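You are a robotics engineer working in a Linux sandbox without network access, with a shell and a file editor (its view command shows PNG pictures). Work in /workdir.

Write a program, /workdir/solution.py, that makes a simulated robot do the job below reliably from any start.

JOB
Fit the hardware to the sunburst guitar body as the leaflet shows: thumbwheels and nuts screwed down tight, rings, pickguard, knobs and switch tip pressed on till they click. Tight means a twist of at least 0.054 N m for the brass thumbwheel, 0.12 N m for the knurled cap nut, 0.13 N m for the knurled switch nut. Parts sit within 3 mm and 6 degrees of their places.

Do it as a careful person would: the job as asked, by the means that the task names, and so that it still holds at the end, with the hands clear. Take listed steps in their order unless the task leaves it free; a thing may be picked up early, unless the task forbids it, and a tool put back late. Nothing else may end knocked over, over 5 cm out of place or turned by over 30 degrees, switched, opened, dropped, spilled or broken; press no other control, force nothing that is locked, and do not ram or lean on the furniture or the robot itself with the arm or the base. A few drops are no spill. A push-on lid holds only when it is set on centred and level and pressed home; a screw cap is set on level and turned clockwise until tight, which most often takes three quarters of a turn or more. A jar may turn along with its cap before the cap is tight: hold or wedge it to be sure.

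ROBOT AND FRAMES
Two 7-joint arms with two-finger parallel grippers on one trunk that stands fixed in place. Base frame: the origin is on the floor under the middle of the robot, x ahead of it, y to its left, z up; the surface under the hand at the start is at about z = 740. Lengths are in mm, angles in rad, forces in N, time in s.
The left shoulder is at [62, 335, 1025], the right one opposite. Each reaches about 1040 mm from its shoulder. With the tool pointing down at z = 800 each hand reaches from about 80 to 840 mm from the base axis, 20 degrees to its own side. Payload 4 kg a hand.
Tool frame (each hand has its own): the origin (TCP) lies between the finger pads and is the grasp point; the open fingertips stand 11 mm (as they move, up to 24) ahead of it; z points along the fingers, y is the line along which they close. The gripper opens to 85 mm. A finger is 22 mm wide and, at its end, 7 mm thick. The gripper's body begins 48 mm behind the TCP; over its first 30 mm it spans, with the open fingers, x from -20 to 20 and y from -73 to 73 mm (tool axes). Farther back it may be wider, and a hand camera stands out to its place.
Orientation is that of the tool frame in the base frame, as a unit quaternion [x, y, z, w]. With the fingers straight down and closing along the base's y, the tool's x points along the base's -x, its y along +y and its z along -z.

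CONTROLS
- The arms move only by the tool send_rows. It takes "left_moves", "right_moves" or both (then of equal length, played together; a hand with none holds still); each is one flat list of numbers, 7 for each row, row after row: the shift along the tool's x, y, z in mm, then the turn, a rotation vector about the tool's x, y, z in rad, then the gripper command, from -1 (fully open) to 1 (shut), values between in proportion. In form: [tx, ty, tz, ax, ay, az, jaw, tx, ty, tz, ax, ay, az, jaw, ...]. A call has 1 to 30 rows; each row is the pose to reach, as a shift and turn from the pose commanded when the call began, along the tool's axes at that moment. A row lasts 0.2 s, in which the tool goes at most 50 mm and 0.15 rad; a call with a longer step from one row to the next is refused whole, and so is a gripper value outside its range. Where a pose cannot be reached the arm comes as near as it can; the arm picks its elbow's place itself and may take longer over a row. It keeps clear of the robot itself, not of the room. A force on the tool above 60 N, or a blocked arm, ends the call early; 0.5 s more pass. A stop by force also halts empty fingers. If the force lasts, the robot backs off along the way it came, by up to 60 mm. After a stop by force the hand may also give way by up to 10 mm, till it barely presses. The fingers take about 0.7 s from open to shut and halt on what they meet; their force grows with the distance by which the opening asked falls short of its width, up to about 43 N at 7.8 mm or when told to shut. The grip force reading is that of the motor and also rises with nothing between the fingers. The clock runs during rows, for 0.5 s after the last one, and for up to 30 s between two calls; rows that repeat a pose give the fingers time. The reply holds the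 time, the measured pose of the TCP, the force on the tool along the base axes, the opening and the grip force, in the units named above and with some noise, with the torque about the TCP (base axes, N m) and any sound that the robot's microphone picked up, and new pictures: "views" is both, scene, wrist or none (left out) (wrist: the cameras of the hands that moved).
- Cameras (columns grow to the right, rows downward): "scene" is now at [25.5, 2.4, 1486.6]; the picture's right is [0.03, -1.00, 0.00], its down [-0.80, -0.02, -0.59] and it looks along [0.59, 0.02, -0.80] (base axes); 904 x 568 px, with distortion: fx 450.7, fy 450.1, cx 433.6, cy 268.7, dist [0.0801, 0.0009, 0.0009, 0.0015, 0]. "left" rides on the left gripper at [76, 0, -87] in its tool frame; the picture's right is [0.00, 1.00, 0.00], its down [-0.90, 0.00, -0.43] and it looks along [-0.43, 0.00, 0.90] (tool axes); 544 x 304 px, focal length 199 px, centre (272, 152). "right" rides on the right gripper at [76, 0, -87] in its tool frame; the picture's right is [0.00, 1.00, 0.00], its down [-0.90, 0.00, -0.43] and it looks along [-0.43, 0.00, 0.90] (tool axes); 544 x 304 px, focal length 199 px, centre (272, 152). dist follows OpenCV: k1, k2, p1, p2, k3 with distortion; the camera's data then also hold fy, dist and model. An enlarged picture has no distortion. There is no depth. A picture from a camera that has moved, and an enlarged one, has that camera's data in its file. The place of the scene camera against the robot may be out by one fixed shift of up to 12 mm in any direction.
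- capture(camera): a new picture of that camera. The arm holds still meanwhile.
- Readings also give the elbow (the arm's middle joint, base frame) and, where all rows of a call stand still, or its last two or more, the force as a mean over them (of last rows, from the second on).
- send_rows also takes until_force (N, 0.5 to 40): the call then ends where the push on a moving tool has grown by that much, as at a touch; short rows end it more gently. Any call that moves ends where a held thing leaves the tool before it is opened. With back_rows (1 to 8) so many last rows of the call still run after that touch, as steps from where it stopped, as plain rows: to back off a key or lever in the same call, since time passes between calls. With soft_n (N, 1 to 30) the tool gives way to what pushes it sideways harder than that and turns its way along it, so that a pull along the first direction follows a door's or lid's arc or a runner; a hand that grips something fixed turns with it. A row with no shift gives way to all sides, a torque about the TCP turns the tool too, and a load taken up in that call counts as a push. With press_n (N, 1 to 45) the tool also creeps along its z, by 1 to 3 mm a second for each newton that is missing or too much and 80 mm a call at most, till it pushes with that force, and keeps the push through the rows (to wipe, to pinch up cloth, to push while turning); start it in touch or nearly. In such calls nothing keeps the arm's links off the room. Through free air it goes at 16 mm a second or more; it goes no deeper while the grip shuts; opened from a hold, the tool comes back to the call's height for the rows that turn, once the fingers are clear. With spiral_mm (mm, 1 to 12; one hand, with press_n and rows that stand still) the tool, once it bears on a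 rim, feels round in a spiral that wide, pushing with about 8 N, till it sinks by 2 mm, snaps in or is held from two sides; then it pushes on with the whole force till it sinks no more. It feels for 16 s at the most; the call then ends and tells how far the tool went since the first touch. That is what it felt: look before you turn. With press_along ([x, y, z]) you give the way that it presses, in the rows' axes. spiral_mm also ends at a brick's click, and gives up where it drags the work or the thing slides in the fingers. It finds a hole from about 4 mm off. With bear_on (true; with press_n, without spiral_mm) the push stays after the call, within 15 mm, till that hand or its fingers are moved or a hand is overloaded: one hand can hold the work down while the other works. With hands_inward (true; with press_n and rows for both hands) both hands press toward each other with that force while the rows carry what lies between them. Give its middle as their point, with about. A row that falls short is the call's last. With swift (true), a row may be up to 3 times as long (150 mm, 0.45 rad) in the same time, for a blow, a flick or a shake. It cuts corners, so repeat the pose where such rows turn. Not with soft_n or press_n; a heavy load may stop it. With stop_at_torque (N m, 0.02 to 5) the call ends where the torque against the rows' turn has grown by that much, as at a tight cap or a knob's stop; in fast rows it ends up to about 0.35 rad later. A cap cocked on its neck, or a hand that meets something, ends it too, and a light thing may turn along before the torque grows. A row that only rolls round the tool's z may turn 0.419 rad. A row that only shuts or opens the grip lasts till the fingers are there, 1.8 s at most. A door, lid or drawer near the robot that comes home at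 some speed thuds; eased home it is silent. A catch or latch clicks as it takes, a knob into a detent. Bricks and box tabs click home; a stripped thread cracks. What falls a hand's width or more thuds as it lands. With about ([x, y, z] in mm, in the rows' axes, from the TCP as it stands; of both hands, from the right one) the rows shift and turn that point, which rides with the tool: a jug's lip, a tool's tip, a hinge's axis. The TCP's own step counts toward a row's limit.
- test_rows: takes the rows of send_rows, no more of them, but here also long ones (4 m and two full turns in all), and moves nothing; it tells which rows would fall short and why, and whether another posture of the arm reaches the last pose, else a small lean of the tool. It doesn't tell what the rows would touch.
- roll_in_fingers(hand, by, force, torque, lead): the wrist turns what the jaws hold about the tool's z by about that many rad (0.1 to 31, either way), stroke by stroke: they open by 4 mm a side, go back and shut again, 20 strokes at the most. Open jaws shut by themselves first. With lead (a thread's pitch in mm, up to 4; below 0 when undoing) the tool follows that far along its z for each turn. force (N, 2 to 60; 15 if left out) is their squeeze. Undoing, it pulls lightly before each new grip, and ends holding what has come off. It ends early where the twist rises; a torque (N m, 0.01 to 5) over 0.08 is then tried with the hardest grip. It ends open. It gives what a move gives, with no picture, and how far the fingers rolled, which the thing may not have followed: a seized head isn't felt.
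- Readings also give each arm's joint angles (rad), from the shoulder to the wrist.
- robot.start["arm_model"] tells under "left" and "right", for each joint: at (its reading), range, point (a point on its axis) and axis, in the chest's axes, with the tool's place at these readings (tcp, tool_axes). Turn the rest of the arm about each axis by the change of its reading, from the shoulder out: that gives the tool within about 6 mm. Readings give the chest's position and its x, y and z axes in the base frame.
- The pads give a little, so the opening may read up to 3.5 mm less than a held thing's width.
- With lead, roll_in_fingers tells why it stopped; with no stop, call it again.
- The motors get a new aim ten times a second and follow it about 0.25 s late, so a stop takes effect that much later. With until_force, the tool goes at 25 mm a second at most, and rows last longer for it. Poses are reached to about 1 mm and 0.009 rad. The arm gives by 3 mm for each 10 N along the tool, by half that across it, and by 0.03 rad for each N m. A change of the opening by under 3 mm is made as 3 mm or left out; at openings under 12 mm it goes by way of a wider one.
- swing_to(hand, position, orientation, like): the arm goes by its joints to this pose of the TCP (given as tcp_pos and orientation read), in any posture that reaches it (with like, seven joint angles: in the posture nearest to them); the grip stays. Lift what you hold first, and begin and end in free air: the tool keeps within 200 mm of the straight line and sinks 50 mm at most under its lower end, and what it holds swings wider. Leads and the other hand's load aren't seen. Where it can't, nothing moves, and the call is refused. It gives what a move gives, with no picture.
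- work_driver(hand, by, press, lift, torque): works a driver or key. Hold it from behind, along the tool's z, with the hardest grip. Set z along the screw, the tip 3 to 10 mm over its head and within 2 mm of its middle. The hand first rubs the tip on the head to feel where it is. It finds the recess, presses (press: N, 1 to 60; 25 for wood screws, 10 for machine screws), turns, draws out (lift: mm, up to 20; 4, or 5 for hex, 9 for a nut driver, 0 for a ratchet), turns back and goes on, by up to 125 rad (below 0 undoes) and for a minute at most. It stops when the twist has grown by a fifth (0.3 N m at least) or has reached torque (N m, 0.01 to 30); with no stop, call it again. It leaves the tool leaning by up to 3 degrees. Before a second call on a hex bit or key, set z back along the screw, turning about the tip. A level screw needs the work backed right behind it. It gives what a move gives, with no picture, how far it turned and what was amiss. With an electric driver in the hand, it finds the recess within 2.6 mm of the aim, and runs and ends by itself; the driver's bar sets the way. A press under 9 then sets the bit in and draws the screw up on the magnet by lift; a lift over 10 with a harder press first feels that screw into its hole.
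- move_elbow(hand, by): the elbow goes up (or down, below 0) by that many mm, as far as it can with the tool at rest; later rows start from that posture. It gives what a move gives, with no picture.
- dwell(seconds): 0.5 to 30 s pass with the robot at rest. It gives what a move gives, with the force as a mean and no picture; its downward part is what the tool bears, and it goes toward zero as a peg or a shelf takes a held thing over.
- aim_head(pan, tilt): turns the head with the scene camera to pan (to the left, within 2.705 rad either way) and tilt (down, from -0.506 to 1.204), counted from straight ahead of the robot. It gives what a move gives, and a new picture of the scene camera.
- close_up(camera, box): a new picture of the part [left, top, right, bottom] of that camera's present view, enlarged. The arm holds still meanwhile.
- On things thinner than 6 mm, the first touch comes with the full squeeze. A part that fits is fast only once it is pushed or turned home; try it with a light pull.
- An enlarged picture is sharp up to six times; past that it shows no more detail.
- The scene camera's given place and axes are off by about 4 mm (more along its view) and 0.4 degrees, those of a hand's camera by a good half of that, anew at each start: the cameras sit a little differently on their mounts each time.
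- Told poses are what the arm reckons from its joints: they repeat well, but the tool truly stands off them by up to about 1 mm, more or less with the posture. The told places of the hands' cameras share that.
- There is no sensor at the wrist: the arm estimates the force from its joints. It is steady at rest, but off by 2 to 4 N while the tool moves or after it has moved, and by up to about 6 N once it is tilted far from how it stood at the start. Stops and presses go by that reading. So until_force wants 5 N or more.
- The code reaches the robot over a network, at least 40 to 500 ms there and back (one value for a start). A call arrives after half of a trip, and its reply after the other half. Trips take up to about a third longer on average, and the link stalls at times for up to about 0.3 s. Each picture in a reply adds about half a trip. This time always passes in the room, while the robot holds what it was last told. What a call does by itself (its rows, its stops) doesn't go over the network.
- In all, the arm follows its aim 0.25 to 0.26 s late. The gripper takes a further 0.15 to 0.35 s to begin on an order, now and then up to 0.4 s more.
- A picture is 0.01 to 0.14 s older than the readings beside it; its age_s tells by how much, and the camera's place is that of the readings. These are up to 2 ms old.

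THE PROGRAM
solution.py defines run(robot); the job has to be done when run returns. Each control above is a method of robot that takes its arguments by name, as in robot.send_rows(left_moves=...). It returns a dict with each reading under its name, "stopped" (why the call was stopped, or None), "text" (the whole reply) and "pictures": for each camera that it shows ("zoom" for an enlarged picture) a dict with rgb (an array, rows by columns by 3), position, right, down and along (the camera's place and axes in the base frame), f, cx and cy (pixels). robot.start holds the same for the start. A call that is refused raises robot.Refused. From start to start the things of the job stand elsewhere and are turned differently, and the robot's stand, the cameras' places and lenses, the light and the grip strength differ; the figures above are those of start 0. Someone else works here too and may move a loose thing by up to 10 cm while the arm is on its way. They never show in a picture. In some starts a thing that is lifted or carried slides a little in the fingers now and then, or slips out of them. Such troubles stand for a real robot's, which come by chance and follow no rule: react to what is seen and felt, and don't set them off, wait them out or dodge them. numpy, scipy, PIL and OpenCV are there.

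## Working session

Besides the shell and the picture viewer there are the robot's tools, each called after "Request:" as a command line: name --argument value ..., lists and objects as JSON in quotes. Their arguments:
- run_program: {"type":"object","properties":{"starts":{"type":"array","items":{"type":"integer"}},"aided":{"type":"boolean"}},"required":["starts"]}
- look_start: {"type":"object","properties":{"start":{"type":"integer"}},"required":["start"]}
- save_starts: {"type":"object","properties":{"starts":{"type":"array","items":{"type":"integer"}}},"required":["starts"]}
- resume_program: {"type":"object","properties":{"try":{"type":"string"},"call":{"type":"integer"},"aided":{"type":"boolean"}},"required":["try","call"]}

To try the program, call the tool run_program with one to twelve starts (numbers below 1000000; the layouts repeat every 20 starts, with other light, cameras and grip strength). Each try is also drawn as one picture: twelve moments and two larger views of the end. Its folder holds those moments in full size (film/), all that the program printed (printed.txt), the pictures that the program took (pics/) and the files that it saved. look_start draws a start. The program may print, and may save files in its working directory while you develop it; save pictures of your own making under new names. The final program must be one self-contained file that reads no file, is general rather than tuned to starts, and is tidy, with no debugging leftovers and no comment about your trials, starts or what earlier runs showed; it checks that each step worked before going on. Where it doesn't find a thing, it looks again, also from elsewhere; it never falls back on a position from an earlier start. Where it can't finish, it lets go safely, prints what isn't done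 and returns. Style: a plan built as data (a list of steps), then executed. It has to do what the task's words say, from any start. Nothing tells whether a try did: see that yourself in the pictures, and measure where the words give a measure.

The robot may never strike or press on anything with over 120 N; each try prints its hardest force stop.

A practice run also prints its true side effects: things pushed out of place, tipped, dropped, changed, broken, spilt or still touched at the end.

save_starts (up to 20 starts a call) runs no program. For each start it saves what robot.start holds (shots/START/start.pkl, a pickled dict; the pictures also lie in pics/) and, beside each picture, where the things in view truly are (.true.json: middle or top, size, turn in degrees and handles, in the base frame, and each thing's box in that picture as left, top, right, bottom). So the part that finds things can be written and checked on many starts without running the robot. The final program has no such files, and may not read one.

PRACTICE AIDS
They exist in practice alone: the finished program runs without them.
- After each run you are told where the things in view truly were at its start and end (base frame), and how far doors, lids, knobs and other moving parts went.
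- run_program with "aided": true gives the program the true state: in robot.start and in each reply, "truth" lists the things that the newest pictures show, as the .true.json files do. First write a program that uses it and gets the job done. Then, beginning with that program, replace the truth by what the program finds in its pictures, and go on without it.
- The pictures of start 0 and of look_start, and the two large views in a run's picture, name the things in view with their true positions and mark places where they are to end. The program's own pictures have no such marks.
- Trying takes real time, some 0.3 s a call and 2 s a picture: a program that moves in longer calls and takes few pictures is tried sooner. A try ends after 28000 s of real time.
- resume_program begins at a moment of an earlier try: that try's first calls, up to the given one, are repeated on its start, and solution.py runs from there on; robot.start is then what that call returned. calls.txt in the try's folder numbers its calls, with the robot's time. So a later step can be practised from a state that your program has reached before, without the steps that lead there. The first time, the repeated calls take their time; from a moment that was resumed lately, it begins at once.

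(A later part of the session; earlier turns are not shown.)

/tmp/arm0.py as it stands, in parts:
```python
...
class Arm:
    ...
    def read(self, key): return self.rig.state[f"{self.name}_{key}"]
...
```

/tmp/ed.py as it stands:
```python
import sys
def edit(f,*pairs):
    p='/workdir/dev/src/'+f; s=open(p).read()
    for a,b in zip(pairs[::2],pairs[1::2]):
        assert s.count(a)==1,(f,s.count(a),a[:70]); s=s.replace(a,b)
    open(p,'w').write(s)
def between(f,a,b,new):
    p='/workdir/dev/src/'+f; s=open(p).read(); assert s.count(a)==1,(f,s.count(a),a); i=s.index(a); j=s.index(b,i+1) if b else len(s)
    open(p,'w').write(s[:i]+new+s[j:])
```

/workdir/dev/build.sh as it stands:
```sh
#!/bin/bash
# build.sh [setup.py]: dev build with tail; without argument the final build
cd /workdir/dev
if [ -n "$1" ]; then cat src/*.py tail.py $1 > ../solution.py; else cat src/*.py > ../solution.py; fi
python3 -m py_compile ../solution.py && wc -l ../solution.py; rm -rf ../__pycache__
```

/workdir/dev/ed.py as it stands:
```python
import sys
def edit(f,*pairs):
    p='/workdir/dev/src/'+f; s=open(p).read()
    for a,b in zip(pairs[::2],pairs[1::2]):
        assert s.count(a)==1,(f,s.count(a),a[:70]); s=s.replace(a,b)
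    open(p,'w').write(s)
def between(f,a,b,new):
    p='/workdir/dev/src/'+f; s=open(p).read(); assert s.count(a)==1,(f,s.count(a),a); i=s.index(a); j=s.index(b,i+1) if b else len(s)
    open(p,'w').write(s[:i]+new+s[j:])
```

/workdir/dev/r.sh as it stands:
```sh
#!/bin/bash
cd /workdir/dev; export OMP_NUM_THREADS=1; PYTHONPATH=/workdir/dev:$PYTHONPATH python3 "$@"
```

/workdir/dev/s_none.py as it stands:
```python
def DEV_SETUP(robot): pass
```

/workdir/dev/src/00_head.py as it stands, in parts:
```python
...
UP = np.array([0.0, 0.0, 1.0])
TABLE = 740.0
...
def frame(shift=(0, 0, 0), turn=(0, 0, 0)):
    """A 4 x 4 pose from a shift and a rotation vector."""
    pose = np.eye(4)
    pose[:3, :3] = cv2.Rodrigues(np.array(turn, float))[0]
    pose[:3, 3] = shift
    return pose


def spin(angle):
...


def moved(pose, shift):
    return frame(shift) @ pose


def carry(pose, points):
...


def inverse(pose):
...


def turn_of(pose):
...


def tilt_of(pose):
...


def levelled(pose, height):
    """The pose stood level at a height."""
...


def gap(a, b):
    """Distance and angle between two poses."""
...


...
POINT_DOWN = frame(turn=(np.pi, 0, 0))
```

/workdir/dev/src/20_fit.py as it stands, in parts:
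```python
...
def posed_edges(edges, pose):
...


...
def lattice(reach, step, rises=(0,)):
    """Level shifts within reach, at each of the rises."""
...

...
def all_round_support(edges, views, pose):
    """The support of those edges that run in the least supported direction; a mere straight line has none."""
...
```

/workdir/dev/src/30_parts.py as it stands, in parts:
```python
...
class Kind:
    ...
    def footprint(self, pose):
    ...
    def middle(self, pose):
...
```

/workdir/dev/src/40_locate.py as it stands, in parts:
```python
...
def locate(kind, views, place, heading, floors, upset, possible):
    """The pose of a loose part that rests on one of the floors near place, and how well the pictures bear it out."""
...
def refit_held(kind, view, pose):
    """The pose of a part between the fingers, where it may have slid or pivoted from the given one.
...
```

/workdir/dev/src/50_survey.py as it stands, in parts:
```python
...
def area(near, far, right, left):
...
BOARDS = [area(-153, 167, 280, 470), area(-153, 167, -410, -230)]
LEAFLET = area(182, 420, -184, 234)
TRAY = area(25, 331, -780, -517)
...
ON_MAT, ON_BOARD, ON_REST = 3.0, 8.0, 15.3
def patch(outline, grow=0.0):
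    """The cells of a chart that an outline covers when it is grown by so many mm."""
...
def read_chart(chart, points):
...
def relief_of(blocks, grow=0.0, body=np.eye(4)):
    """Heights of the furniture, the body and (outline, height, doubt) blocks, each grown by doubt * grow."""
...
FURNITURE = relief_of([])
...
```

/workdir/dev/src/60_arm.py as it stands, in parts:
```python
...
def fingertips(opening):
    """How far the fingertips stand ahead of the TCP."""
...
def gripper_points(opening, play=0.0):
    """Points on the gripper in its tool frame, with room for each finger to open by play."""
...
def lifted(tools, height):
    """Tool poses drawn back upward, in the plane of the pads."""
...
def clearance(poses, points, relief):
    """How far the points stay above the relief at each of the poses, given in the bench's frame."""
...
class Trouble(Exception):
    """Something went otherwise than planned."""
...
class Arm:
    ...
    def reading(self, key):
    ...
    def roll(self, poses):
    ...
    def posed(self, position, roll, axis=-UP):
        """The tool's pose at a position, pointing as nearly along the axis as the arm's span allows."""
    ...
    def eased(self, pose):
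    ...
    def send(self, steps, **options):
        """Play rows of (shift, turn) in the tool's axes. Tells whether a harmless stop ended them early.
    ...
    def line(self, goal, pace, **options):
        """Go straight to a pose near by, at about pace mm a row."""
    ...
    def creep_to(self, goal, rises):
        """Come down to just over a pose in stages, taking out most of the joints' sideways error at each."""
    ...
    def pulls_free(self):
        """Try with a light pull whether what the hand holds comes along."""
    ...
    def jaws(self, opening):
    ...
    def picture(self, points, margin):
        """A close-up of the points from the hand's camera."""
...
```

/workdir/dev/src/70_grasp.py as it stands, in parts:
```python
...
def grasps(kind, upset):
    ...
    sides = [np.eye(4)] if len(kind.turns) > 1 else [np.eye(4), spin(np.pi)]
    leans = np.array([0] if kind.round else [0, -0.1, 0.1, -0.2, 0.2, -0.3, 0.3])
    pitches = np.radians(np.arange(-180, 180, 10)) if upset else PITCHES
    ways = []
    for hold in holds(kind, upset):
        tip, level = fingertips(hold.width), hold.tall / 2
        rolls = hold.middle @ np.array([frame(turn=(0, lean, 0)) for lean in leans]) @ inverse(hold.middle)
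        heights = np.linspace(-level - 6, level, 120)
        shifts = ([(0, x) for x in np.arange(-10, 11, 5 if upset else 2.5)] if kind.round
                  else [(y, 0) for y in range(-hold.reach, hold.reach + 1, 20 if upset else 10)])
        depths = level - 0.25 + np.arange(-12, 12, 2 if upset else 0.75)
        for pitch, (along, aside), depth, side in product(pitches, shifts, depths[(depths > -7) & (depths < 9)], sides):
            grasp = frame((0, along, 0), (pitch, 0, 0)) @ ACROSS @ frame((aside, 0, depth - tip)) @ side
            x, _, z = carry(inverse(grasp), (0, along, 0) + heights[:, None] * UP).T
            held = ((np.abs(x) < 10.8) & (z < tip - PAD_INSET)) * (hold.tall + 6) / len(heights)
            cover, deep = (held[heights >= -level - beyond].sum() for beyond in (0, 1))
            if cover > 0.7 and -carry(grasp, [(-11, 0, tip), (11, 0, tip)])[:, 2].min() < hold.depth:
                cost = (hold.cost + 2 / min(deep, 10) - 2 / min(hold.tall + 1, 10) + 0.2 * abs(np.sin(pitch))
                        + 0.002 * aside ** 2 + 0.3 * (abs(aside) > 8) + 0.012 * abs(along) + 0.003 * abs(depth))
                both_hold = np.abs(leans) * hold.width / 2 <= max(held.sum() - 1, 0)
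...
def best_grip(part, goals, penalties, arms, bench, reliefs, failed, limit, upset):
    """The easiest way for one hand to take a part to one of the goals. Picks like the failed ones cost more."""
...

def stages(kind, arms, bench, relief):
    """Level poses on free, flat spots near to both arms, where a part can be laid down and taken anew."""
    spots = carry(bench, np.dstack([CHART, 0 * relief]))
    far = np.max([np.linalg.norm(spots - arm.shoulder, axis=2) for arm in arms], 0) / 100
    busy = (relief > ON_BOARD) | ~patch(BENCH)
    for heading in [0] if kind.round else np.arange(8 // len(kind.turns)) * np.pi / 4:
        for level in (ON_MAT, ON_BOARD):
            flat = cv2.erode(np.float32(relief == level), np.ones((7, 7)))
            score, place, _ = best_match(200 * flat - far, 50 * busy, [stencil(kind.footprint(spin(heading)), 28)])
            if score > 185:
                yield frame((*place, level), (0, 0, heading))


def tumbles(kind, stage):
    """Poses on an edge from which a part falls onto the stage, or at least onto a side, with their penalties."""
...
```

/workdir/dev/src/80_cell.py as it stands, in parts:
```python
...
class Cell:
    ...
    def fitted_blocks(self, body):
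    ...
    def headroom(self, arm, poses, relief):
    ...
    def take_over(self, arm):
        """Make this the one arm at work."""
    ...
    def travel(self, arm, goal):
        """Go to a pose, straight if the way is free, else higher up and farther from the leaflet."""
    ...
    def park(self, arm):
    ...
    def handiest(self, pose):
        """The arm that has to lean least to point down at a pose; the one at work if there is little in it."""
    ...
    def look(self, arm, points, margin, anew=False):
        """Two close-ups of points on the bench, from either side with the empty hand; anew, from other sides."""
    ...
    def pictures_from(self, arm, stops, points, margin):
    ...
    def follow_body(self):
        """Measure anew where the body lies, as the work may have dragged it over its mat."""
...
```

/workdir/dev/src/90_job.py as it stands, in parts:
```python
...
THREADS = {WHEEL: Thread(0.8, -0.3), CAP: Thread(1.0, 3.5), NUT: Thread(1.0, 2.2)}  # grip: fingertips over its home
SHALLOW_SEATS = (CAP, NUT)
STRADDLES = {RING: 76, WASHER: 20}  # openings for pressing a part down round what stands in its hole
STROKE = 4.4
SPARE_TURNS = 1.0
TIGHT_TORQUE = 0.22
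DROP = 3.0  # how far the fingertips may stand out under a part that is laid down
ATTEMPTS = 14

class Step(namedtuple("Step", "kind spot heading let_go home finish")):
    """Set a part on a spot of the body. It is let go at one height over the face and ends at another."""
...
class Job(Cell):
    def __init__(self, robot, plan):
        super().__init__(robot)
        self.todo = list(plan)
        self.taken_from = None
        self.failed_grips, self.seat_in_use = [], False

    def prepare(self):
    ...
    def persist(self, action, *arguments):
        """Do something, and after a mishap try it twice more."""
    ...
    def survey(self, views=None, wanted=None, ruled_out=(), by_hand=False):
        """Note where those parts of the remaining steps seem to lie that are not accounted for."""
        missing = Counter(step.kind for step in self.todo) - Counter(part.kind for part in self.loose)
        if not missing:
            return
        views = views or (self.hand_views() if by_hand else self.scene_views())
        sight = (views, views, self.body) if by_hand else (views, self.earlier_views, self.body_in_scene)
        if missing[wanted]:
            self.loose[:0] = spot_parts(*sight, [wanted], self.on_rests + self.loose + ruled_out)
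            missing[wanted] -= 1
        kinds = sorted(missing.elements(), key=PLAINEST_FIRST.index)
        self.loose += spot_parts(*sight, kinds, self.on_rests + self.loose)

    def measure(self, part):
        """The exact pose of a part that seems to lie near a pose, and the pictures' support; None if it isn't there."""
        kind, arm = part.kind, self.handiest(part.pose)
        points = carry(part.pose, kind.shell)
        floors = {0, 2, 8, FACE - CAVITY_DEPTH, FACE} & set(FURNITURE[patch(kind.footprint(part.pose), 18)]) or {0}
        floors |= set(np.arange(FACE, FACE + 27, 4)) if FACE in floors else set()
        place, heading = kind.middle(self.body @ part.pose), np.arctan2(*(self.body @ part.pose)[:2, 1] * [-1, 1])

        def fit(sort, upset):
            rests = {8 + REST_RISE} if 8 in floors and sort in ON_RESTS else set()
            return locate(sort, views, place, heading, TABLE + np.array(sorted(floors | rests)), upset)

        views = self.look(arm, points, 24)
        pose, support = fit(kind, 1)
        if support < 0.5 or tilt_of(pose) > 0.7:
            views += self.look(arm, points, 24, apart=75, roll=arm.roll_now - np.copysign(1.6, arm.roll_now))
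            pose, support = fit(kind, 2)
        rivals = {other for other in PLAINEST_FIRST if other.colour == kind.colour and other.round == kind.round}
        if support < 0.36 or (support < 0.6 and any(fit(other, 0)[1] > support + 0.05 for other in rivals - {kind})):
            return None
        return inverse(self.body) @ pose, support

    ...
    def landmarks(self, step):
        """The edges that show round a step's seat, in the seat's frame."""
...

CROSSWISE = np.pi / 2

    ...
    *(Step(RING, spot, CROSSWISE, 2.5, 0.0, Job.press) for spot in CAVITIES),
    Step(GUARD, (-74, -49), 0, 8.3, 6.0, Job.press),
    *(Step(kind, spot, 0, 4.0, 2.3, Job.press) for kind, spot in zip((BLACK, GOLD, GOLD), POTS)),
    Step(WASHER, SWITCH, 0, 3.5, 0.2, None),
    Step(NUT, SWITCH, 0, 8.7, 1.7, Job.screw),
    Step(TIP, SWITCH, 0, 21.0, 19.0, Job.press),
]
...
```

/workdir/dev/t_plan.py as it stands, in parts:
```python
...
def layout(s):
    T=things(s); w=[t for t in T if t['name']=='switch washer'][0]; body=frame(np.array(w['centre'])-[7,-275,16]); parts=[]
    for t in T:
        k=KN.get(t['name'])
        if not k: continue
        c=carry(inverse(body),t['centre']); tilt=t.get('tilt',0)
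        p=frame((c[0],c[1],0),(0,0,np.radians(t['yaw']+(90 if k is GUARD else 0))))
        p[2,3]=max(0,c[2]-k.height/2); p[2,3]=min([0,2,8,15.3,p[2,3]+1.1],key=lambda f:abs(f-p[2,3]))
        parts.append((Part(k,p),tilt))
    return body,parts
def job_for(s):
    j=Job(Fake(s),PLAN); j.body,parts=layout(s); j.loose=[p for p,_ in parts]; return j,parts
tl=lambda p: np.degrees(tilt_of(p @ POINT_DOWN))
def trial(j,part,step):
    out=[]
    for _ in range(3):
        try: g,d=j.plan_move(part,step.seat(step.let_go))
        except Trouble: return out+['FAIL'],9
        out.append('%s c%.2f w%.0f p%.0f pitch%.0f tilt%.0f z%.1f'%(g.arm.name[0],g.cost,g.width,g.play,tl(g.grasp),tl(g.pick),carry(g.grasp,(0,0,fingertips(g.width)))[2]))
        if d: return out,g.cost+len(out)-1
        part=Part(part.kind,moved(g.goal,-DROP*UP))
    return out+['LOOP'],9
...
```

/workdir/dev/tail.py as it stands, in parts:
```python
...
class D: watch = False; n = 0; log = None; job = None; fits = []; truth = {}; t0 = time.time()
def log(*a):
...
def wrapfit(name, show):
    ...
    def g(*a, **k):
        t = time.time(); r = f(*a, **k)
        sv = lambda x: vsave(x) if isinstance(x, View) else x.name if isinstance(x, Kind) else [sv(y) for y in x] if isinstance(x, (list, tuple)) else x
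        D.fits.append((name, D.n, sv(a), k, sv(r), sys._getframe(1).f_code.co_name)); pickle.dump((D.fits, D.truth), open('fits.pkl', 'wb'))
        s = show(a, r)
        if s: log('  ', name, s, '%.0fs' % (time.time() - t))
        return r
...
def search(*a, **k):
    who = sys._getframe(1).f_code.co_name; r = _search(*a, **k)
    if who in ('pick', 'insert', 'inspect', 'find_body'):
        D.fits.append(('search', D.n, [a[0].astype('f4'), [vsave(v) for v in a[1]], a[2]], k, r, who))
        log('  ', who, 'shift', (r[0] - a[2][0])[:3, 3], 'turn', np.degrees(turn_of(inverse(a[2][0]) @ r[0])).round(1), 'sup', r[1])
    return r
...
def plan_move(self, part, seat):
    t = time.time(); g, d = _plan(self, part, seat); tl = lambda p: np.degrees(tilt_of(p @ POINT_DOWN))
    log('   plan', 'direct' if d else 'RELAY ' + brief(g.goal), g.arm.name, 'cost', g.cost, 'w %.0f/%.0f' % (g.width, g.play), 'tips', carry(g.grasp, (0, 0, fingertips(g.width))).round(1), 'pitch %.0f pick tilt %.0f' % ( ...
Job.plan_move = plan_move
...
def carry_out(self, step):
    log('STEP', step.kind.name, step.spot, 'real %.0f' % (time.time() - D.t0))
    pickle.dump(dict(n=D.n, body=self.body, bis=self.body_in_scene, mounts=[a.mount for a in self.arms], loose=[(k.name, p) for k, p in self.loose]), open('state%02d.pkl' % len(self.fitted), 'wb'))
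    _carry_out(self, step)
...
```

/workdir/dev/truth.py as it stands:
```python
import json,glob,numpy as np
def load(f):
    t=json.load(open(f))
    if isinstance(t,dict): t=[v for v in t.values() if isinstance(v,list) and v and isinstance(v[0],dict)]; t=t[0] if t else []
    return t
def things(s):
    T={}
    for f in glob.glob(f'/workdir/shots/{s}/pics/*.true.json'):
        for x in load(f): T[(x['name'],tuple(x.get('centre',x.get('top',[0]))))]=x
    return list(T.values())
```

```bash
cd /workdir/dev; python3 - <<'EOF'
from ed import *
F='90_job.py'
edit(F,'DROP = 3.0  # how far the fingertips may stand out under a part that is laid down\nATTEMPTS = 14','ATTEMPTS = 18',
'self.failed_grips, self.seat_in_use = [], False\n','self.failed_picks, self.seat_in_use = [], False\n',
'sight = (views, views, self.body) if by_hand else (views, self.earlier_views, self.body_in_scene)','sight = (views, views, self.bench) if by_hand else (views, self.earlier_views, self.bench_in_scene)')
between(F,'    def measure(self, part):','CROSSWISE = ','''    def measure(self, part, least):
        """The exact pose of a part that seems to lie near a pose, and the pictures' support; None if it isn't there."""
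        kind, arm = part.kind, self.handiest(part.pose)
        points, rough = carry(part.pose, kind.shell), self.bench @ part.pose
        place, heading = kind.middle(rough), np.arctan2(-rough[0, 1], rough[1, 1])
        ground = cv2.erode(relief_of(self.fitted_blocks(self.body), 0, self.body) * patch(WORKPLACE), np.ones((5, 5)))
        floors = set((FURNITURE * patch(WORKPLACE))[patch(kind.footprint(part.pose), 18)])
        floors |= set(np.arange(FACE, FACE + 27, 4)) if FACE in floors else set()

        def sunk(sort, pose):
            return -clearance(inverse(self.bench) @ pose, sort.shell, ground)

        def fit(sort, upset):
            levels = sorted(floors | ({ON_REST} if ON_BOARD in floors and sort in ON_RESTS else set()))
            return locate(sort, views, place, heading, np.add(TABLE, levels), upset, lambda at: sunk(sort, at) < 2.5)

        views = self.look(arm, points, 24)
        pose, support = fit(kind, 1)
        if support < least + 0.08 or tilt_of(pose) > 0.7:
            views += self.look(arm, points, 24, anew=True)
            pose, support = fit(kind, 2)
        rivals = {other for other in PLAINEST_FIRST if other.colour == kind.colour and other.round == kind.round}
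        if support < least or (support < 0.5 and any(fit(other, 0)[1] > support + 0.05 for other in rivals - {kind})):
            return None
        return moved(inverse(self.bench) @ pose, max(sunk(kind, pose), 0) * UP), support

    def forget(self, part):
        """Strike off what was taken for loose parts at the place of this part."""
        covered = patch(part.kind.footprint(part.pose), 3)
        self.loose = [other for other in self.loose if not read_chart(covered, other.pose[:3, 3])]

    def find(self, kind):
        """Find and measure a loose part of this kind, looking again and from elsewhere if need be."""
        ruled_out = []
        for attempt in range(8):
            self.survey(wanted=kind, ruled_out=ruled_out, by_hand=attempt >= 5)
            part = next(part for part in self.loose if part.kind is kind)
            misses = sum(gap(pick, part.pose)[0] < 50 for pick in self.failed_picks) * (attempt < 5)
            found = self.measure(part, 0.34 + 0.06 * min(misses, 2))
            self.loose = [other for other in self.loose if other is not part and (found or attempt == 0)]
            if found:
                part = Part(kind, found[0])
                self.forget(part)
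                return part, found[1]
            ruled_out = [] if attempt == 4 else ruled_out + [part]
        raise Trouble(f"the {kind.name} was not found")

    def plan_move(self, part, seat):
        """A grip that takes the part to its seat, or first to a stage from which that is clearly easier.

        Returns the grip and that stage, if any.
        """
        kind, upset = part.kind, tilt_of(part.pose) > 0.6
        turns = np.array(kind.turns)

        def grip_for(source, goals, penalties=0.0, limit=np.inf, upset=False):
            return best_grip(Part(kind, source), goals, penalties, self.arms, self.bench, reliefs, self.failed_picks,
                             limit, upset)

        for margins in ((1.5, 5), (0, 1.5)):
            reliefs = self.reliefs(margins)
            best = grip_for(part.pose, seat @ turns), None
            limit = best[0].cost - 0.6
            for stage in stages(kind, self.arms, self.bench, reliefs[0]) if limit > 0.4 else ():
                onward = grip_for(stage, seat @ turns, limit=limit)
                if onward.arm:
                    goals, penalties = tumbles(kind, stage) if upset else (stage @ turns, 0.0)
                    relay = grip_for(part.pose, moved(goals, DROP * UP), penalties, limit - onward.cost, upset)
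                    if relay.arm:
                        best, limit = (relay, stage), relay.cost + onward.cost - 0.3
            if best[0].arm:
                return best
        raise Trouble(f"no way to take hold of the {kind.name}")

    def pick(self, part, support, grip):
        kind, arm = part.kind, grip.arm
        pose, tool = self.bench @ part.pose, self.bench @ grip.pick
        self.take_over(arm)
        arm.jaws(grip.width + 2 * grip.play)
        self.travel(arm, arm.eased(lifted(tool, HOVER)))
        views = [arm.picture(carry(pose, kind.shell), 12)]
        now = search(kind.edges, views, [pose], lattice(4, 0.6), 0.6, [0.7, 0.7, 0.3, 0.005, 0.005, kind.yaw / 5])[0]
        if all_round_support(kind.edges, views, now) < max(0.65 * support, 0.26):
            raise Trouble(f"the {kind.name} is no longer where it was")
        tool = moved(tool, (kind.middle(now) - kind.middle(pose)) * [1, 1, 0])
        arm.line(lifted(tool, 28), 8)
        if kind.height < 5 and clearance(grip.pick, gripper_points(grip.width), FURNITURE) < 1.5:
            arm.line(moved(tool, -4 * UP), 1.2, until_force=6)  # a thin part is taken with the fingertips on its floor
        else:
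            arm.line(tool, 2.5, until_force=8)
        if (arm.pose - tool)[2, 3] > 2.5:
            raise Trouble(f"the fingers met something over the {kind.name}")
        grasp = grip.grasp @ frame((inverse(tool) @ arm.pose)[:3, 3] * [1, 0, 1])
        arm.jaws(0)
        if not -4 < arm.reading("gripper_width") - grip.width < 2:
            raise Trouble(f"the fingers did not close on the {kind.name}")
        if not arm.pulls_free():
            raise Trouble(f"the {kind.name} is stuck")
        arm.load, self.taken_from = Load(kind, inverse(grasp), grip.width), grip.pick @ inverse(grip.grasp)
        self.seat_in_use = False
        if kind in ON_RESTS and abs(kind.levels(part.pose)[0] - ON_REST) < 2.5:
            self.on_rests.append(part)
        arm.rise(35)

    def check_load(self, arm):
        """Measure how the part sits in the fingers."""
        kind, pose = arm.load.kind, arm.pose @ arm.load.pose
        view = arm.picture(carry(pose, kind.shell), 12)
        pose, support = refit_held(kind, view, arm.pose @ arm.load.pose)
        if support > 0.25:
            arm.load = arm.load._replace(pose=inverse(arm.pose) @ pose)

    def let_go(self, arm):
        width, arm.load = arm.load.width, None
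        arm.jaws(width + 2 * PARTING)
        arm.rise(45)

    def lay_down(self, arm, goal, landing):
        """Lower the held part to a pose and let go, so that it comes to rest as in the landing pose."""
        kind = arm.load.kind
        self.travel(arm, arm.eased(moved(self.bench @ goal @ inverse(arm.load.pose), 40 * UP)))
        self.check_load(arm)
        tool = self.bench @ goal @ inverse(arm.load.pose)
        arm.line(moved(tool, 14 * UP), 8)
        arm.line(moved(tool, -(DROP + 0.5) * UP), 1.5, until_force=6)
        self.loose.insert(0, Part(kind, landing))
        self.on_rests = [part for part in self.on_rests if gap(part.pose, goal)[0] > 5]
        self.let_go(arm)

    def fetch(self, step):
        """Take a part for the step in a grip that reaches its seat. Returns the arm and the part's turn on the seat."""
        seat = self.body @ step.seat(step.let_go)
        for _ in range(4):
            part, support = self.find(step.kind)
            grip = None
            try:
                grip, stage = self.plan_move(part, seat)
                self.pick(part, support, grip)
            except Trouble:
                self.loose.append(part)
                self.failed_picks += [grip.pick] if grip else []
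                raise
            if stage is None:
                return grip.arm, inverse(seat) @ grip.goal
            self.lay_down(grip.arm, grip.goal, stage)
        raise Trouble(f"the {step.kind.name} could not be brought to its seat")

    def sight_seat(self, arm, step, turn):
        """Measure from the loaded hand where the step's seat is. Returns its pose and the height of what stands there."""
        kind, seat, marks = step.kind, step.seat(step.let_go), self.landmarks()
        marks = posed_edges(marks[read_chart(patch(kind.footprint(seat), 3), marks)], inverse(seat))
        expected, relief = self.bench @ self.body @ seat, self.reliefs()[1]
        tool = expected @ turn @ inverse(arm.load.pose)
        for rise in (45, 70, 100, 140):
            stops = [arm.eased(moved(tool @ frame((-15, y * (38 + kind.width / 2), -30)), rise * UP)) for y in (-1, 1)]
            if self.headroom(arm, stops, relief).min() > 5:
                break
        views = self.pictures_from(arm, stops, carry(expected, marks[:, :3]), 13)
        guesses = [expected @ spin(angle) for angle in ([0] if kind.round else [0, -0.025, 0.025])]
        found, support = search(marks, views, guesses, lattice(8, 0.4, (-1, 0, 1)), 0.4,
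                                [1, 1, 0.5, 1e-4, 1e-4, kind.yaw / 8], keep=3)
        if support < 0.3:
            raise Trouble(f"the seat of the {kind.name} is not to be seen")
        self.body = levelled(inverse(self.bench) @ found @ inverse(seat), 0)
        return found, marks[:, 2].max()

    def insert(self, arm, step, turn):
        """Line the held part up with its seat by sight and lower it there. Tells whether it went on."""
        seat, entry = self.sight_seat(arm, step, turn)
        self.check_load(arm)
        tool, shallow = seat @ turn @ inverse(arm.load.pose), step.kind in SHALLOW_SEATS
        self.travel(arm, arm.eased(moved(tool, (entry + 22) * UP)))
        arm.creep_to(tool, entry + np.array([12, 7, 3]))
        self.seat_in_use = True
        stopped = arm.line(moved(tool, 0.35 * (arm.pose - tool)[:3, 3] * [1, 1, 0] - 4 * shallow * UP), 1.2,
                           until_force=7)
        if shallow or stopped or (arm.pose - tool)[2, 3] > 1.8:
            arm.send(np.zeros((8, 6)), press_n=9, spiral_mm=4, press_along=(-arm.pose[2, :3]).tolist())
        if (arm.pose - tool)[2, 3] < 3.5 or not arm.pulls_free():
            return True
        arm.rise(30)
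        return False

    def place(self, step):
        arm, turn = self.fetch(step)
        self.link.sounds.clear()
        if not any(self.insert(arm, step, turn) for _ in range(3)):
            raise Trouble(f"the {step.kind.name} does not go onto its seat")
        self.let_go(arm)

    def inspect(self, step):
        """The pose on the bench of the part on the step's seat, or None if it isn't there or is askew."""
        kind = step.kind
        edges = kind.edges[kind.edges[:, 2] >= -step.home]
        shifts = lattice(4, 0.5, np.arange(-1, step.let_go - step.home + 3, 0.7))
        for anew in (False, True):
            if anew:
                self.follow_body()
            seat = self.body @ step.seat(step.home)
            views = self.look(self.handiest(seat), carry(seat, edges[:, :3]), 12, anew)
            pose, support = search(edges, views, [self.bench @ seat], shifts, 0.5, [1, 1, 1, 0.01, 0.01, kind.yaw / 3])
            pose = inverse(self.bench) @ pose
            in_place = np.linalg.norm((pose - seat)[:2, 3]) < 4.5 and gap(pose, seat)[1] < 0.1
            if in_place and support > (0.38 if kind.round else 0.5):
                return pose
        return None

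    def screw(self, step, pose):
        """Turn the part down its whole thread, till the hardest grip slips on it. Tells whether it resists a twist."""
        kind, arm, thread = step.kind, self.busy_arm, THREADS[step.kind]
        spot = carry(self.bench, (*pose[:2, 3], FACE + step.home + thread.grip))
        axis = arm.posed(spot + fingertips(kind.width) * UP, 0)[:3, 2]
        start, opening = arm.posed(spot - fingertips(kind.width) * axis, STROKE / 2, axis), kind.width + 8
        self.travel(arm, arm.eased(moved(start, 40 * UP)))
        arm.jaws(opening)
        arm.creep_to(start, (28, 20))
        if arm.line(start, 2.5, until_force=8) and gap(arm.pose, start)[0] > 2.5:
            raise Trouble(f"the fingers met something over the {kind.name}")

        def strokes(angles, opening, push=0.0):
            return [(0, 0, push, 0, 0, angle, opening) for angle in angles]

        turns = (min(pose[2, 3] - FACE + 2, step.let_go) - step.home) / thread.pitch + SPARE_TURNS
        for stroke in range(int(np.ceil(turns * 2 * np.pi / STROKE))):
            if gap(arm.pose, start)[0] > 1:
                arm.line(start, 2)
            push = 1.0 * (stroke == 0)
            arm.send(strokes([0], 0) + strokes(np.linspace(0, STROKE, 14), 0, push)
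                     + strokes(np.linspace(STROKE, 0, 12), opening, push) + strokes([0], opening))
        resists = False
        for _ in range(3):
            arm.jaws(0)
            held = arm.reading("gripper_width") > kind.width - 5
            resists = held and arm.send(strokes(np.linspace(0.07, 0.7, 10), 0), stop_at_torque=TIGHT_TORQUE)
            if resists or not held:
                break
        arm.jaws(opening)
        arm.rise(45)
        return resists

    def press(self, step, pose):
        """Push straight down on the part with the fingertips. Tells whether it has clicked."""
        kind, arm, opening = step.kind, self.busy_arm, STRADDLES.get(step.kind, 0)
        tip = self.bench @ levelled(pose, pose[2, 3] + kind.height + fingertips(opening))
        tools = [tip @ spin(heading) @ POINT_DOWN for heading in np.arange(0, 6.2, 0.5 if kind.round else np.pi)]
        tool = min(tools, key=lambda tool: abs(arm.roll(tool) - np.clip(arm.roll_now, -1.4, 1.4)))
        self.travel(arm, arm.eased(moved(tool, 30 * UP)))
        arm.jaws(opening)
        tool = arm.eased(tool)
        for force in (30, 40):
            arm.creep_to(tool, (14, 8, 4))
            arm.line(moved(tool, -0.55 * force * UP), 0.8, until_force=force)
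            clicked = step.finish is None or any(re.search("snap|click", sound) for sound in self.link.sounds)
            if clicked:
                break
        arm.rise(45)
        return clicked

    def recover(self):
        """Get the working hand clear, put back what it still holds, and park it."""
        for _ in range(3):
            arm = self.busy_arm
            try:
                if arm:
                    if not arm.load:
                        arm.jaws(min(round(arm.reading("gripper_width")) + 8, WIDE_OPEN))
                    arm.rise(np.clip(TABLE + 125 - arm.pose[2, 3], 0, 60))
                    if arm.load:
                        self.lay_down(arm, self.taken_from, self.taken_from)
                    self.park(arm)
                return
            except Trouble as trouble:
                print(f"While getting clear: {trouble}")

    def carry_out(self, step):
        """Do one step, making good what goes wrong on the way."""
        self.failed_picks, self.seat_in_use = [], False
        self.earlier_views = self.persist(self.scene_views)
        finished, finishes, troubled = False, 0, False
        for _ in range(ATTEMPTS):
            try:
                if troubled:
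                    troubled = False
                    self.follow_body()
                pose = self.inspect(step) if self.seat_in_use else None
                if pose is not None and pose[2, 3] < FACE + step.home + 1.8 and (finished or finishes == 3):
                    self.fitted.append(Part(step.kind, step.seat(step.home)))
                    return self.forget(Part(step.kind, pose))
                if pose is not None and finishes < 3:
                    finished, finishes = (step.finish or Job.press)(self, step, pose), finishes + 1
                else:
                    if self.seat_in_use:
                        self.loose.insert(0, Part(step.kind, self.body @ step.seat(step.let_go)))
                    finished, finishes = step.finish is None, 0
                    self.place(step)
            except Trouble as trouble:
                print(f"{step.kind.name}: {trouble}")
                troubled = True
                self.recover()
        raise Trouble(f"the {step.kind.name} could not be fitted")


''')
edit(F,'Step(GUARD, (-74, -49), 0, 8.3, 6.0','Step(GUARD, (-74, -49), 0, 9.6, 6.0','Step(WASHER, SWITCH, 0, 3.5, 0.2','Step(WASHER, SWITCH, 0, 4.5, 0.2','Step(TIP, SWITCH, 0, 21.0, 19.0','Step(TIP, SWITCH, 0, 18.3, 15.8')
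edit('50_survey.py','LEAFLET = area(182','WORKPLACE = area(-163, 167, -410, 470)\nLEAFLET = area(182')
edit('00_head.py','''def moved(pose, shift):
''','''def moved(pose, shift):
''')
s=open('tail.py').read()
s=s.replace("else [sv(y) for y in x] if isinstance(x, (list, tuple)) else x","else [sv(y) for y in x] if isinstance(x, (list, tuple)) else None if callable(x) else x")
s=s.replace("if who in ('pick', 'insert', 'inspect', 'find_body'):","if who in ('pick', 'sight_seat', 'inspect', 'find_body', 'follow_body'):")
s=s.replace("log('  ', who, 'shift', (r[0] - a[2][0])[:3, 3], 'turn', np.degrees(turn_of(inverse(a[2][0]) @ r[0])).round(1), 'sup', r[1])","g = a[2][len(a[2]) // 2 if who == 'follow_body' else 0]; log('  ', who, 'shift', (r[0] - g)[:3, 3], 'turn', np.degrees(turn_of(inverse(g) @ r[0])).round(1), 'sup', r[1])")
s=s.replace("'direct' if d else 'RELAY '","'direct' if d is None else 'RELAY '")
s=s.replace("body=self.body, bis=self.body_in_scene,","bench=self.bench, body=self.body, bis=self.bench_in_scene,")
open('tail.py','w').write(s)
s=open('t_plan.py').read()
s=s.replace("min([0,2,8,15.3","min([0,3,8,15.3").replace("j.body,parts","j.bench,parts").replace("if d: return out","if d is None: return out").replace("part=Part(part.kind,moved(g.goal,-DROP*UP))","part=Part(part.kind,d)")
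open('t_plan.py','w').write(s)
EOF
./build.sh s_none.py; time ./r.sh t_plan.py 0,5
```

```text
1650 ../solution.py
0 done 14s
5 tailpiece [ 171. -246.    8.] tilt 10 ['r c0.80 w19 p4 pitch0 tilt6 z4.0']
5 pickup ring [265. 328.   0.] tilt 0 ['l c1.47 w47 p4 pitch12 tilt12 z3.3']
5 black knob [ 273. -225.    0.] tilt 0 ['r c1.30 w25 p4 pitch25 tilt25 z6.6']
5 done 13s
real	0m28.073s
user	0m27.377s
sys	0m0.680s
```

```bash
cd /workdir/dev; cat > t_tumble.py <<'EOF'
from t_plan import *
import resource
rng=np.random.default_rng(0)
for s in map(int,sys.argv[1].split(',')):
    j,parts=job_for(s); seen=set()
    for step in PLAN:
        k=step.kind
        c=[p for p,t in parts if p.kind is k and any(p is q for q in j.loose)]
        if c: j.loose=[q for q in j.loose if q is not c[0]]
        if k not in seen:
          seen.add(k)
          for roll in (90,180):
            if (k in REVERSIBLE and roll==180) or (k in (GUARD,RING,WASHER) and roll==90) or (k is TIP and roll==180): continue
            p=spin(rng.uniform(0,6.28))@frame(turn=(0,np.radians(roll),0)); at=(70,40,FACE) if k.round else (60,30,FACE)
            if not k.round: p=spin(rng.uniform(-.3,.3))@frame(turn=(0,np.radians(roll),0)); at=(0,-310,8) if k is GUARD else (80,60,FACE)
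            p=moved(p,np.r_[(at-k.middle(p))[:2],at[2]-k.levels(p)[0]]); t0=time.time()
            try:
                g,d=j.plan_move(Part(k,p),step.seat(step.let_go))
                print(s,k.name,roll,g.arm.name[0],'c%.1f w%.0f pick lean %.0f, release lean %.0f tilt %.0f'%(g.cost,g.width,tl(g.pick),tl(g.goal@g.grasp),np.degrees(tilt_of(g.goal))),'direct' if d is None else d[:3,3].round(),'%.0fs'%(time.time()-t0),resource.getrusage(0).ru_maxrss//1000,flush=True)
            except Trouble: print(s,k.name,roll,'FAIL %.0fs'%(time.time()-t0),flush=True)
        j.fitted.append(Part(step.kind,step.seat(step.home)))
EOF
(./r.sh t_plan.py 1,2,3,4,6,7,8,9,10,11,12,13,14,15,16,17,18,19 > /tmp/plan.txt 2>&1 &) ; timeout 560 ./r.sh t_tumble.py 0; grep -v done /tmp/plan.txt; grep -c done /tmp/plan.txt
```

```text
0 thumbwheel 90 r c2.1 w19 pick lean 25, release lean 65 tilt 0 direct 11s 252
0 tailpiece 90 r c2.4 w12 pick lean 0, release lean 48 tilt 42 [-152.  -27.    3.] 5s 252
0 tailpiece 180 r c5.8 w19 pick lean 40, release lean 74 tilt 66 [-104. -284.    8.] 7s 252
0 bridge 90 r c3.8 w13 pick lean 20, release lean 77 tilt 42 [-154.  -16.    3.] 8s 252
0 bridge 180 r c5.7 w13 pick lean 50, release lean 64 tilt 66 [-106. -278.    8.] 9s 252
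0 cap nut 90 l c2.2 w16 pick lean 12, release lean 78 tilt 0 direct 4s 296
0 cap nut 180 l c7.3 w16 pick lean 60, release lean 38 tilt 82 [-153.   -2.    3.] 5s 297
0 pickup 90 l c2.3 w24 pick lean 0, release lean 48 tilt 42 [-141. -172.    3.] 2s 297
0 pickup 180 r c4.6 w38 pick lean 60, release lean 62 tilt 58 [-124. -171.    3.] 3s 297
0 pickguard 180 FAIL 26s
0 black knob 90 l c1.8 w25 pick lean 35, release lean 55 tilt 0 direct 4s 308
0 black knob 180 l c6.8 w25 pick lean 60, release lean 46 tilt 74 [-148.   -6.    3.] 4s 310
0 gold knob 90 r c1.7 w25 pick lean 35, release lean 55 tilt 0 direct 4s 310
0 gold knob 180 l c6.8 w25 pick lean 50, release lean 48 tilt 82 [-148.   -6.    3.] 4s 310
0 switch nut 90 l c2.1 w19 pick lean 25, release lean 65 tilt 0 direct 6s 310
0 switch tip 90 l c2.2 w12 pick lean 25, release lean 65 tilt 0 direct 6s 310
1 pickup ring [  0. 332.   8.] tilt 0 ['r c0.75 w47 p4 pitch6 tilt6 z2.5']
1 pickguard [110. 377.  15.] tilt 0 ['l c0.77 w45 p4 pitch0 tilt0 z-1.2']
3 pickup ring [258. 323.   0.] tilt 0 ['l c1.08 w47 p4 pitch6 tilt6 z2.5']
6 tailpiece [ 277. -266.    0.] tilt 0 ['r c1.41 w19 p4 pitch6 tilt8 z4.8']
7 tailpiece [ 230. -218.    0.] tilt 0 ['r c2.43 w19 p4 pitch18 tilt19 z6.2']
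7 cap nut [ 265. -297.    0.] tilt 0 ['r c1.54 w16 p4 pitch35 tilt35 z7.6']
8 cap nut [ 286. -288.    0.] tilt 0 ['r c1.01 w16 p4 pitch18 tilt18 z5.2']
8 pickup ring [ 62. 504.   0.] tilt 0 ['l c1.36 w47 p2 pitch0 tilt0 z3.2']
9 pickup ring [212. 301.   0.] tilt 0 ['l c0.82 w47 p4 pitch6 tilt6 z2.5']
13 pickup ring [-91. 510.   0.] tilt 0 ['l c0.76 w47 p4 pitch0 tilt0 z3.2']
13
```

```bash
cd /workdir/dev; python3 - <<'EOF'
from ed import *
between('70_grasp.py','        shifts = ([(0, x)','        depths = level','''        alongs = [0] if kind.round else range(-hold.reach, hold.reach + 1, 20 if upset else 10)
        asides = np.linspace(-10, 10, 5 if upset else 9) if kind.round or upset else [0]
''')
edit('70_grasp.py','for pitch, (along, aside), depth, side in product(pitches, shifts, depths[(depths > -7) & (depths < 9)], sides):','for pitch, along, aside, depth, side in product(pitches, alongs, asides, depths[abs(depths - 1) < 8], sides):',
'def stages(kind, arms, bench, relief):','def stages(kind, arms, bench, relief, upset):',
'busy = (relief > ON_BOARD) | ~patch(BENCH)','busy = (relief > ON_BOARD) | ~patch(np.add(BENCH, (45 * upset, 0)))')
edit('90_job.py','self.bench, reliefs[0]) if limit','self.bench, reliefs[0], upset) if limit')
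EOF
./build.sh s_none.py; grep -v done /tmp/plan.txt | tail -8; timeout 560 ./r.sh t_tumble.py 0 | grep -E "180|tail"
```

```text
1650 ../solution.py
9 pickup ring [212. 301.   0.] tilt 0 ['l c0.82 w47 p4 pitch6 tilt6 z2.5']
13 pickup ring [-91. 510.   0.] tilt 0 ['l c0.76 w47 p4 pitch0 tilt0 z3.2']
15 bridge [ 179. -253.    0.] tilt 0 ['r c2.52 w13 p2 pitch0 tilt11 z4.0']
15 pickup [-52. 502.   5.] tilt 7 ['l c0.04 w38 p4 pitch0 tilt0 z10.0', 'r c0.10 w38 p4 pitch0 tilt0 z10.8']
15 pickup ring [208. 316.   3.] tilt 5 ['l c2.11 w47 p2 pitch25 tilt25 z3.3']
15 pickguard [123. 372.  15.] tilt 0 ['l c1.58 w45 p4 pitch6 tilt6 z-0.5']
16 pickup ring [ 23. 504.   0.] tilt 0 ['l c1.31 w47 p2 pitch0 tilt0 z3.2']
16 pickup ring [245. 346.   0.] tilt 0 ['l c0.93 w47 p4 pitch6 tilt6 z2.5']
0 tailpiece 90 l c2.5 w12 pick lean 0, release lean 48 tilt 42 [-104. -284.    8.] 12s 355
0 tailpiece 180 r c4.8 w19 pick lean 60, release lean 54 tilt 66 [-104. -284.    8.] 12s 365
0 bridge 180 r c4.5 w13 pick lean 60, release lean 54 tilt 66 [-106. -278.    8.] 11s 374
0 cap nut 180 l c7.2 w16 pick lean 60, release lean 38 tilt 82 [-117. -171.    3.] 4s 374
0 pickup 180 r c6.5 w38 pick lean 60, release lean 46 tilt 74 [ -94. -267.    8.] 6s 374
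0 pickguard 180 r c8.8 w45 pick lean 0, release lean 90 tilt 90 [ -90. -306.    8.] 16s 374
0 black knob 180 l c6.8 w25 pick lean 60, release lean 46 tilt 74 [-112. -177.    3.] 3s 374
0 gold knob 180 l c6.8 w25 pick lean 50, release lean 48 tilt 82 [-112. -177.    3.] 3s 374
```

Request:
run_program --starts '[0,9,10,14]' --aided true

```text
start 0: the program ran to its end; ended at 1836 s after 811 calls; force stops 0; side effects: none; picture: runs/022_start0/film.png
truly, at the start (base frame, mm): chrome pickup middle [799.0, 328.0, 752.0], turned 19.0 degrees; chrome pickup middle [433.0, 298.0, 760.0], turned -8.0 degrees; saddle bridge middle [666.0, -414.0, 754.0], turned 66.0 degrees; tailpiece bar middle [645.0, -316.0, 754.0], turned 47.0 degrees; switch washer middle [555.0, -276.0, 756.0], turned -90.0 degrees; pickup ring middle [497.0, 506.0, 748.0], turned -125.0 degrees; pickup ring middle [416.0, 410.0, 752.0], turned 101.0 degrees; black pickguard middle [676.0, 372.0, 757.0], turned -90.0 degrees; brass thumbwheel middle [495.0, -321.0, 757.0], turned -90.0 degrees; knurled cap nut middle [614.0, -249.0, 754.0], turned -97.0 degrees; brass thumbwheel middle [495.0, -266.0, 757.0], turned -90.0 degrees; knurled cap nut middle [525.0, -489.0, 746.0], turned -45.0 degrees; gold volume knob middle [409.0, -470.0, 748.0], turned 134.0 degrees; gold volume knob middle [388.0, -313.0, 753.0], turned -102.0 degrees; black tone knob middle [659.0, -470.0, 748.0], turned -1.0 degrees; knurled switch nut middle [555.0, -331.0, 758.0], turned -90.0 degrees
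truly, at the end (base frame, mm): chrome pickup middle [552.0, -50.0, 786.0], turned -90.0 degrees; chrome pickup middle [551.0, 44.0, 786.0], turned -89.0 degrees; saddle bridge middle [550.0, 98.0, 799.0], turned -90.0 degrees; tailpiece bar middle [551.0, 147.0, 793.0], turned 90.0 degrees; switch washer middle [637.0, -117.0, 786.0], turned -115.0 degrees; pickup ring middle [551.0, -50.0, 789.0], turned 90.0 degrees; pickup ring middle [551.0, 44.0, 789.0], turned 91.0 degrees; black pickguard middle [475.0, -49.0, 793.0], turned -90.0 degrees; brass thumbwheel middle [588.0, 98.0, 790.0], turned -54.0 degrees; knurled cap nut middle [510.0, 148.0, 805.0], turned -98.0 degrees; brass thumbwheel middle [514.0, 98.0, 790.0], turned -42.0 degrees; knurled cap nut middle [592.0, 148.0, 805.0], turned -98.0 degrees; gold volume knob middle [438.0, 118.0, 795.0], turned -154.0 degrees; gold volume knob middle [453.0, 62.0, 795.0], turned -90.0 degrees; black tone knob middle [450.0, 174.0, 795.0], turned 106.0 degrees; knurled switch nut middle [637.0, -118.0, 790.0], turned -98.0 degrees

start 9: the program ran to its end; ended at 2056 s after 888 calls; force stops 0; side effects: none; picture: runs/022_start9/film.png
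truly, at the start (base frame, mm): chrome pickup middle [362.0, 421.0, 760.0], turned 144.0 degrees; chrome pickup middle [538.0, 382.0, 760.0], turned 0.0 degrees; saddle bridge middle [634.0, -365.0, 755.0], turned -9.0 degrees; tailpiece bar middle [757.0, -371.0, 746.0], turned -38.0 degrees; switch washer middle [510.0, -325.0, 756.0], turned -90.0 degrees; pickup ring middle [715.0, 251.0, 744.0], turned 33.0 degrees; pickup ring middle [466.0, 356.0, 752.0], turned -170.0 degrees; black pickguard middle [607.0, 339.0, 757.0], turned -92.0 degrees; brass thumbwheel middle [450.0, -370.0, 757.0], turned -90.0 degrees; knurled cap nut middle [341.0, -373.0, 749.0], turned -28.0 degrees; brass thumbwheel middle [450.0, -315.0, 757.0], turned -90.0 degrees; knurled cap nut middle [456.0, -503.0, 746.0], turned -161.0 degrees; gold volume knob middle [369.0, -518.0, 748.0], turned -130.0 degrees; gold volume knob middle [513.0, -434.0, 756.0], turned -75.0 degrees; black tone knob middle [506.0, -489.0, 748.0], turned 9.0 degrees; knurled switch nut middle [510.0, -380.0, 758.0], turned -90.0 degrees
truly, at the end (base frame, mm): chrome pickup middle [501.0, -4.0, 786.0], turned 91.0 degrees; chrome pickup middle [503.0, -98.0, 786.0], turned -90.0 degrees; saddle bridge middle [501.0, 50.0, 799.0], turned 90.0 degrees; tailpiece bar middle [500.0, 100.0, 793.0], turned -90.0 degrees; switch washer middle [589.0, -165.0, 786.0], turned -77.0 degrees; pickup ring middle [502.0, -98.0, 789.0], turned -91.0 degrees; pickup ring middle [501.0, -4.0, 789.0], turned 90.0 degrees; black pickguard middle [426.0, -98.0, 793.0], turned -89.0 degrees; brass thumbwheel middle [464.0, 50.0, 790.0], turned -43.0 degrees; knurled cap nut middle [459.0, 100.0, 805.0], turned 38.0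 degrees; brass thumbwheel middle [538.0, 51.0, 790.0], turned -52.0 degrees; knurled cap nut middle [541.0, 101.0, 805.0], turned -174.0 degrees; gold volume knob middle [388.0, 69.0, 795.0], turned -54.0 degrees; gold volume knob middle [403.0, 13.0, 795.0], turned -14.0 degrees; black tone knob middle [399.0, 125.0, 795.0], turned 69.0 degrees; knurled switch nut middle [589.0, -165.0, 790.0], turned -66.0 degrees
bridge: the bridge is no longer where it was
pickup ring: the pickup ring slipped from the fingers
pickguard: the pickguard slipped from the fingers

start 10: the program ran to its end; ended at 1910 s after 833 calls; force stops 0; side effects: none; picture: runs/022_start10/film.png
truly, at the start (base frame, mm): chrome pickup middle [318.0, 468.0, 760.0], turned -14.0 degrees; chrome pickup middle [390.0, 313.0, 760.0], turned -112.0 degrees; saddle bridge middle [530.0, -449.0, 751.0], turned 163.0 degrees; tailpiece bar middle [622.0, -361.0, 754.0], turned -158.0 degrees; switch washer middle [460.0, -275.0, 756.0], turned -90.0 degrees; pickup ring middle [672.0, 303.0, 744.0], turned -11.0 degrees; pickup ring middle [468.0, 423.0, 752.0], turned -134.0 degrees; black pickguard middle [566.0, 387.0, 757.0], turned -89.0 degrees; brass thumbwheel middle [400.0, -320.0, 757.0], turned -90.0 degrees; knurled cap nut middle [436.0, -222.0, 746.0], turned -25.0 degrees; brass thumbwheel middle [400.0, -265.0, 757.0], turned -90.0 degrees; knurled cap nut middle [562.0, -287.0, 754.0], turned -128.0 degrees; gold volume knob middle [359.0, -363.0, 756.0], turned 85.0 degrees; gold volume knob middle [310.0, -443.0, 748.0], turned -69.0 degrees; black tone knob middle [277.0, -315.0, 748.0], turned 60.0 degrees; knurled switch nut middle [460.0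, -330.0, 758.0], turned -90.0 degrees
truly, at the end (base frame, mm): chrome pickup middle [452.0, 47.0, 786.0], turned -91.0 degrees; chrome pickup middle [453.0, -48.0, 786.0], turned -90.0 degrees; saddle bridge middle [453.0, 100.0, 799.0], turned -90.0 degrees; tailpiece bar middle [453.0, 150.0, 793.0], turned -91.0 degrees; switch washer middle [538.0, -115.0, 786.0], turned -76.0 degrees; pickup ring middle [452.0, -48.0, 789.0], turned -90.0 degrees; pickup ring middle [452.0, 46.0, 789.0], turned 89.0 degrees; black pickguard middle [376.0, -47.0, 793.0], turned -90.0 degrees; brass thumbwheel middle [415.0, 100.0, 790.0], turned -37.0 degrees; knurled cap nut middle [494.0, 150.0, 805.0], turned 23.0 degrees; brass thumbwheel middle [489.0, 100.0, 790.0], turned -37.0 degrees; knurled cap nut middle [412.0, 150.0, 805.0], turned -78.0 degrees; gold volume knob middle [354.0, 65.0, 795.0], turned 143.0 degrees; gold volume knob middle [339.0, 121.0, 795.0], turned 21.0 degrees; black tone knob middle [352.0, 177.0, 795.0], turned 74.0 degrees; knurled switch nut middle [538.0, -116.0, 790.0], turned -95.0 degrees
pickup ring: the pickup ring slipped from the fingers
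switch tip: the switch tip slipped from the fingers

start 14: the program ran to its end; ended at 7586 s after 2181 calls; force stops 0; side effects: none; picture: runs/022_start14/film.png
truly, at the start (base frame, mm): chrome pickup middle [322.0, 418.0, 752.0], turned -169.0 degrees; chrome pickup middle [366.0, 320.0, 759.0], turned 88.0 degrees; saddle bridge middle [589.0, -298.0, 755.0], turned 12.0 degrees; tailpiece bar middle [697.0, -319.0, 746.0], turned 134.0 degrees; switch washer middle [460.0, -275.0, 756.0], turned -90.0 degrees; pickup ring middle [542.0, 489.0, 752.0], turned -97.0 degrees; pickup ring middle [518.0, 325.0, 752.0], turned -81.0 degrees; black pickguard middle [649.0, 387.0, 757.0], turned -91.0 degrees; brass thumbwheel middle [400.0, -320.0, 757.0], turned -90.0 degrees; knurled cap nut middle [622.0, -220.0, 746.0], turned -148.0 degrees; brass thumbwheel middle [400.0, -265.0, 757.0], turned -90.0 degrees; knurled cap nut middle [554.0, -387.0, 754.0], turned -167.0 degrees; gold volume knob middle [536.0, -442.0, 748.0], turned 23.0 degrees; gold volume knob middle [470.0, -456.0, 748.0], turned 137.0 degrees; black tone knob middle [259.0, -225.0, 748.0], turned -59.0 degrees; knurled switch nut middle [460.0, -330.0, 758.0], turned -90.0 degrees
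truly, at the end (base frame, mm): chrome pickup middle [315.0, 415.0, 752.0], turned -161.0 degrees; chrome pickup middle [286.0, 279.0, 752.0], turned 95.0 degrees; saddle bridge middle [452.0, 101.0, 799.0], turned 91.0 degrees; tailpiece bar middle [452.0, 150.0, 793.0], turned 90.0 degrees; switch washer middle [460.0, -275.0, 756.0], turned -90.0 degrees; pickup ring middle [542.0, 489.0, 752.0], turned -97.0 degrees; pickup ring middle [518.0, 325.0, 752.0], turned -81.0 degrees; black pickguard middle [649.0, 387.0, 757.0], turned -91.0 degrees; brass thumbwheel middle [489.0, 101.0, 790.0], turned -35.0 degrees; knurled cap nut middle [411.0, 150.0, 805.0], turned -115.0 degrees; brass thumbwheel middle [415.0, 100.0, 790.0], turned -70.0 degrees; knurled cap nut middle [493.0, 151.0, 805.0], turned -150.0 degrees; gold volume knob middle [536.0, -442.0, 748.0], turned 23.0 degrees; gold volume knob middle [470.0, -456.0, 748.0], turned 137.0 degrees; black tone knob middle [259.0, -225.0, 748.0], turned -59.0 degrees; knurled switch nut middle [460.0, -330.0, 758.0], turned -90.0 degrees
pickup: the pickup was not found
pickup: the pickup was not found
pickup: the pickup was not found
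pickup: the pickup was not found
pickup: the pickup was not found
pickup: the pickup was not found
pickup: the pickup was not found
pickup: the pickup was not found
pickup: the pickup was not found
pickup: the fingers did not close on the pickup
pickup: the pickup is no longer where it was
pickup: the pickup was not found
pickup: the pickup was not found
pickup: the pickup was not found
pickup: the pickup was not found
pickup: the pickup was not found
pickup: the pickup was not found
pickup: the pickup was not found
Stopped: the pickup could not be fitted. Not fitted: pickup, pickup, pickup ring, pickup ring, pickguard, black knob, gold knob, gold knob, switch washer, switch nut, switch tip.
```

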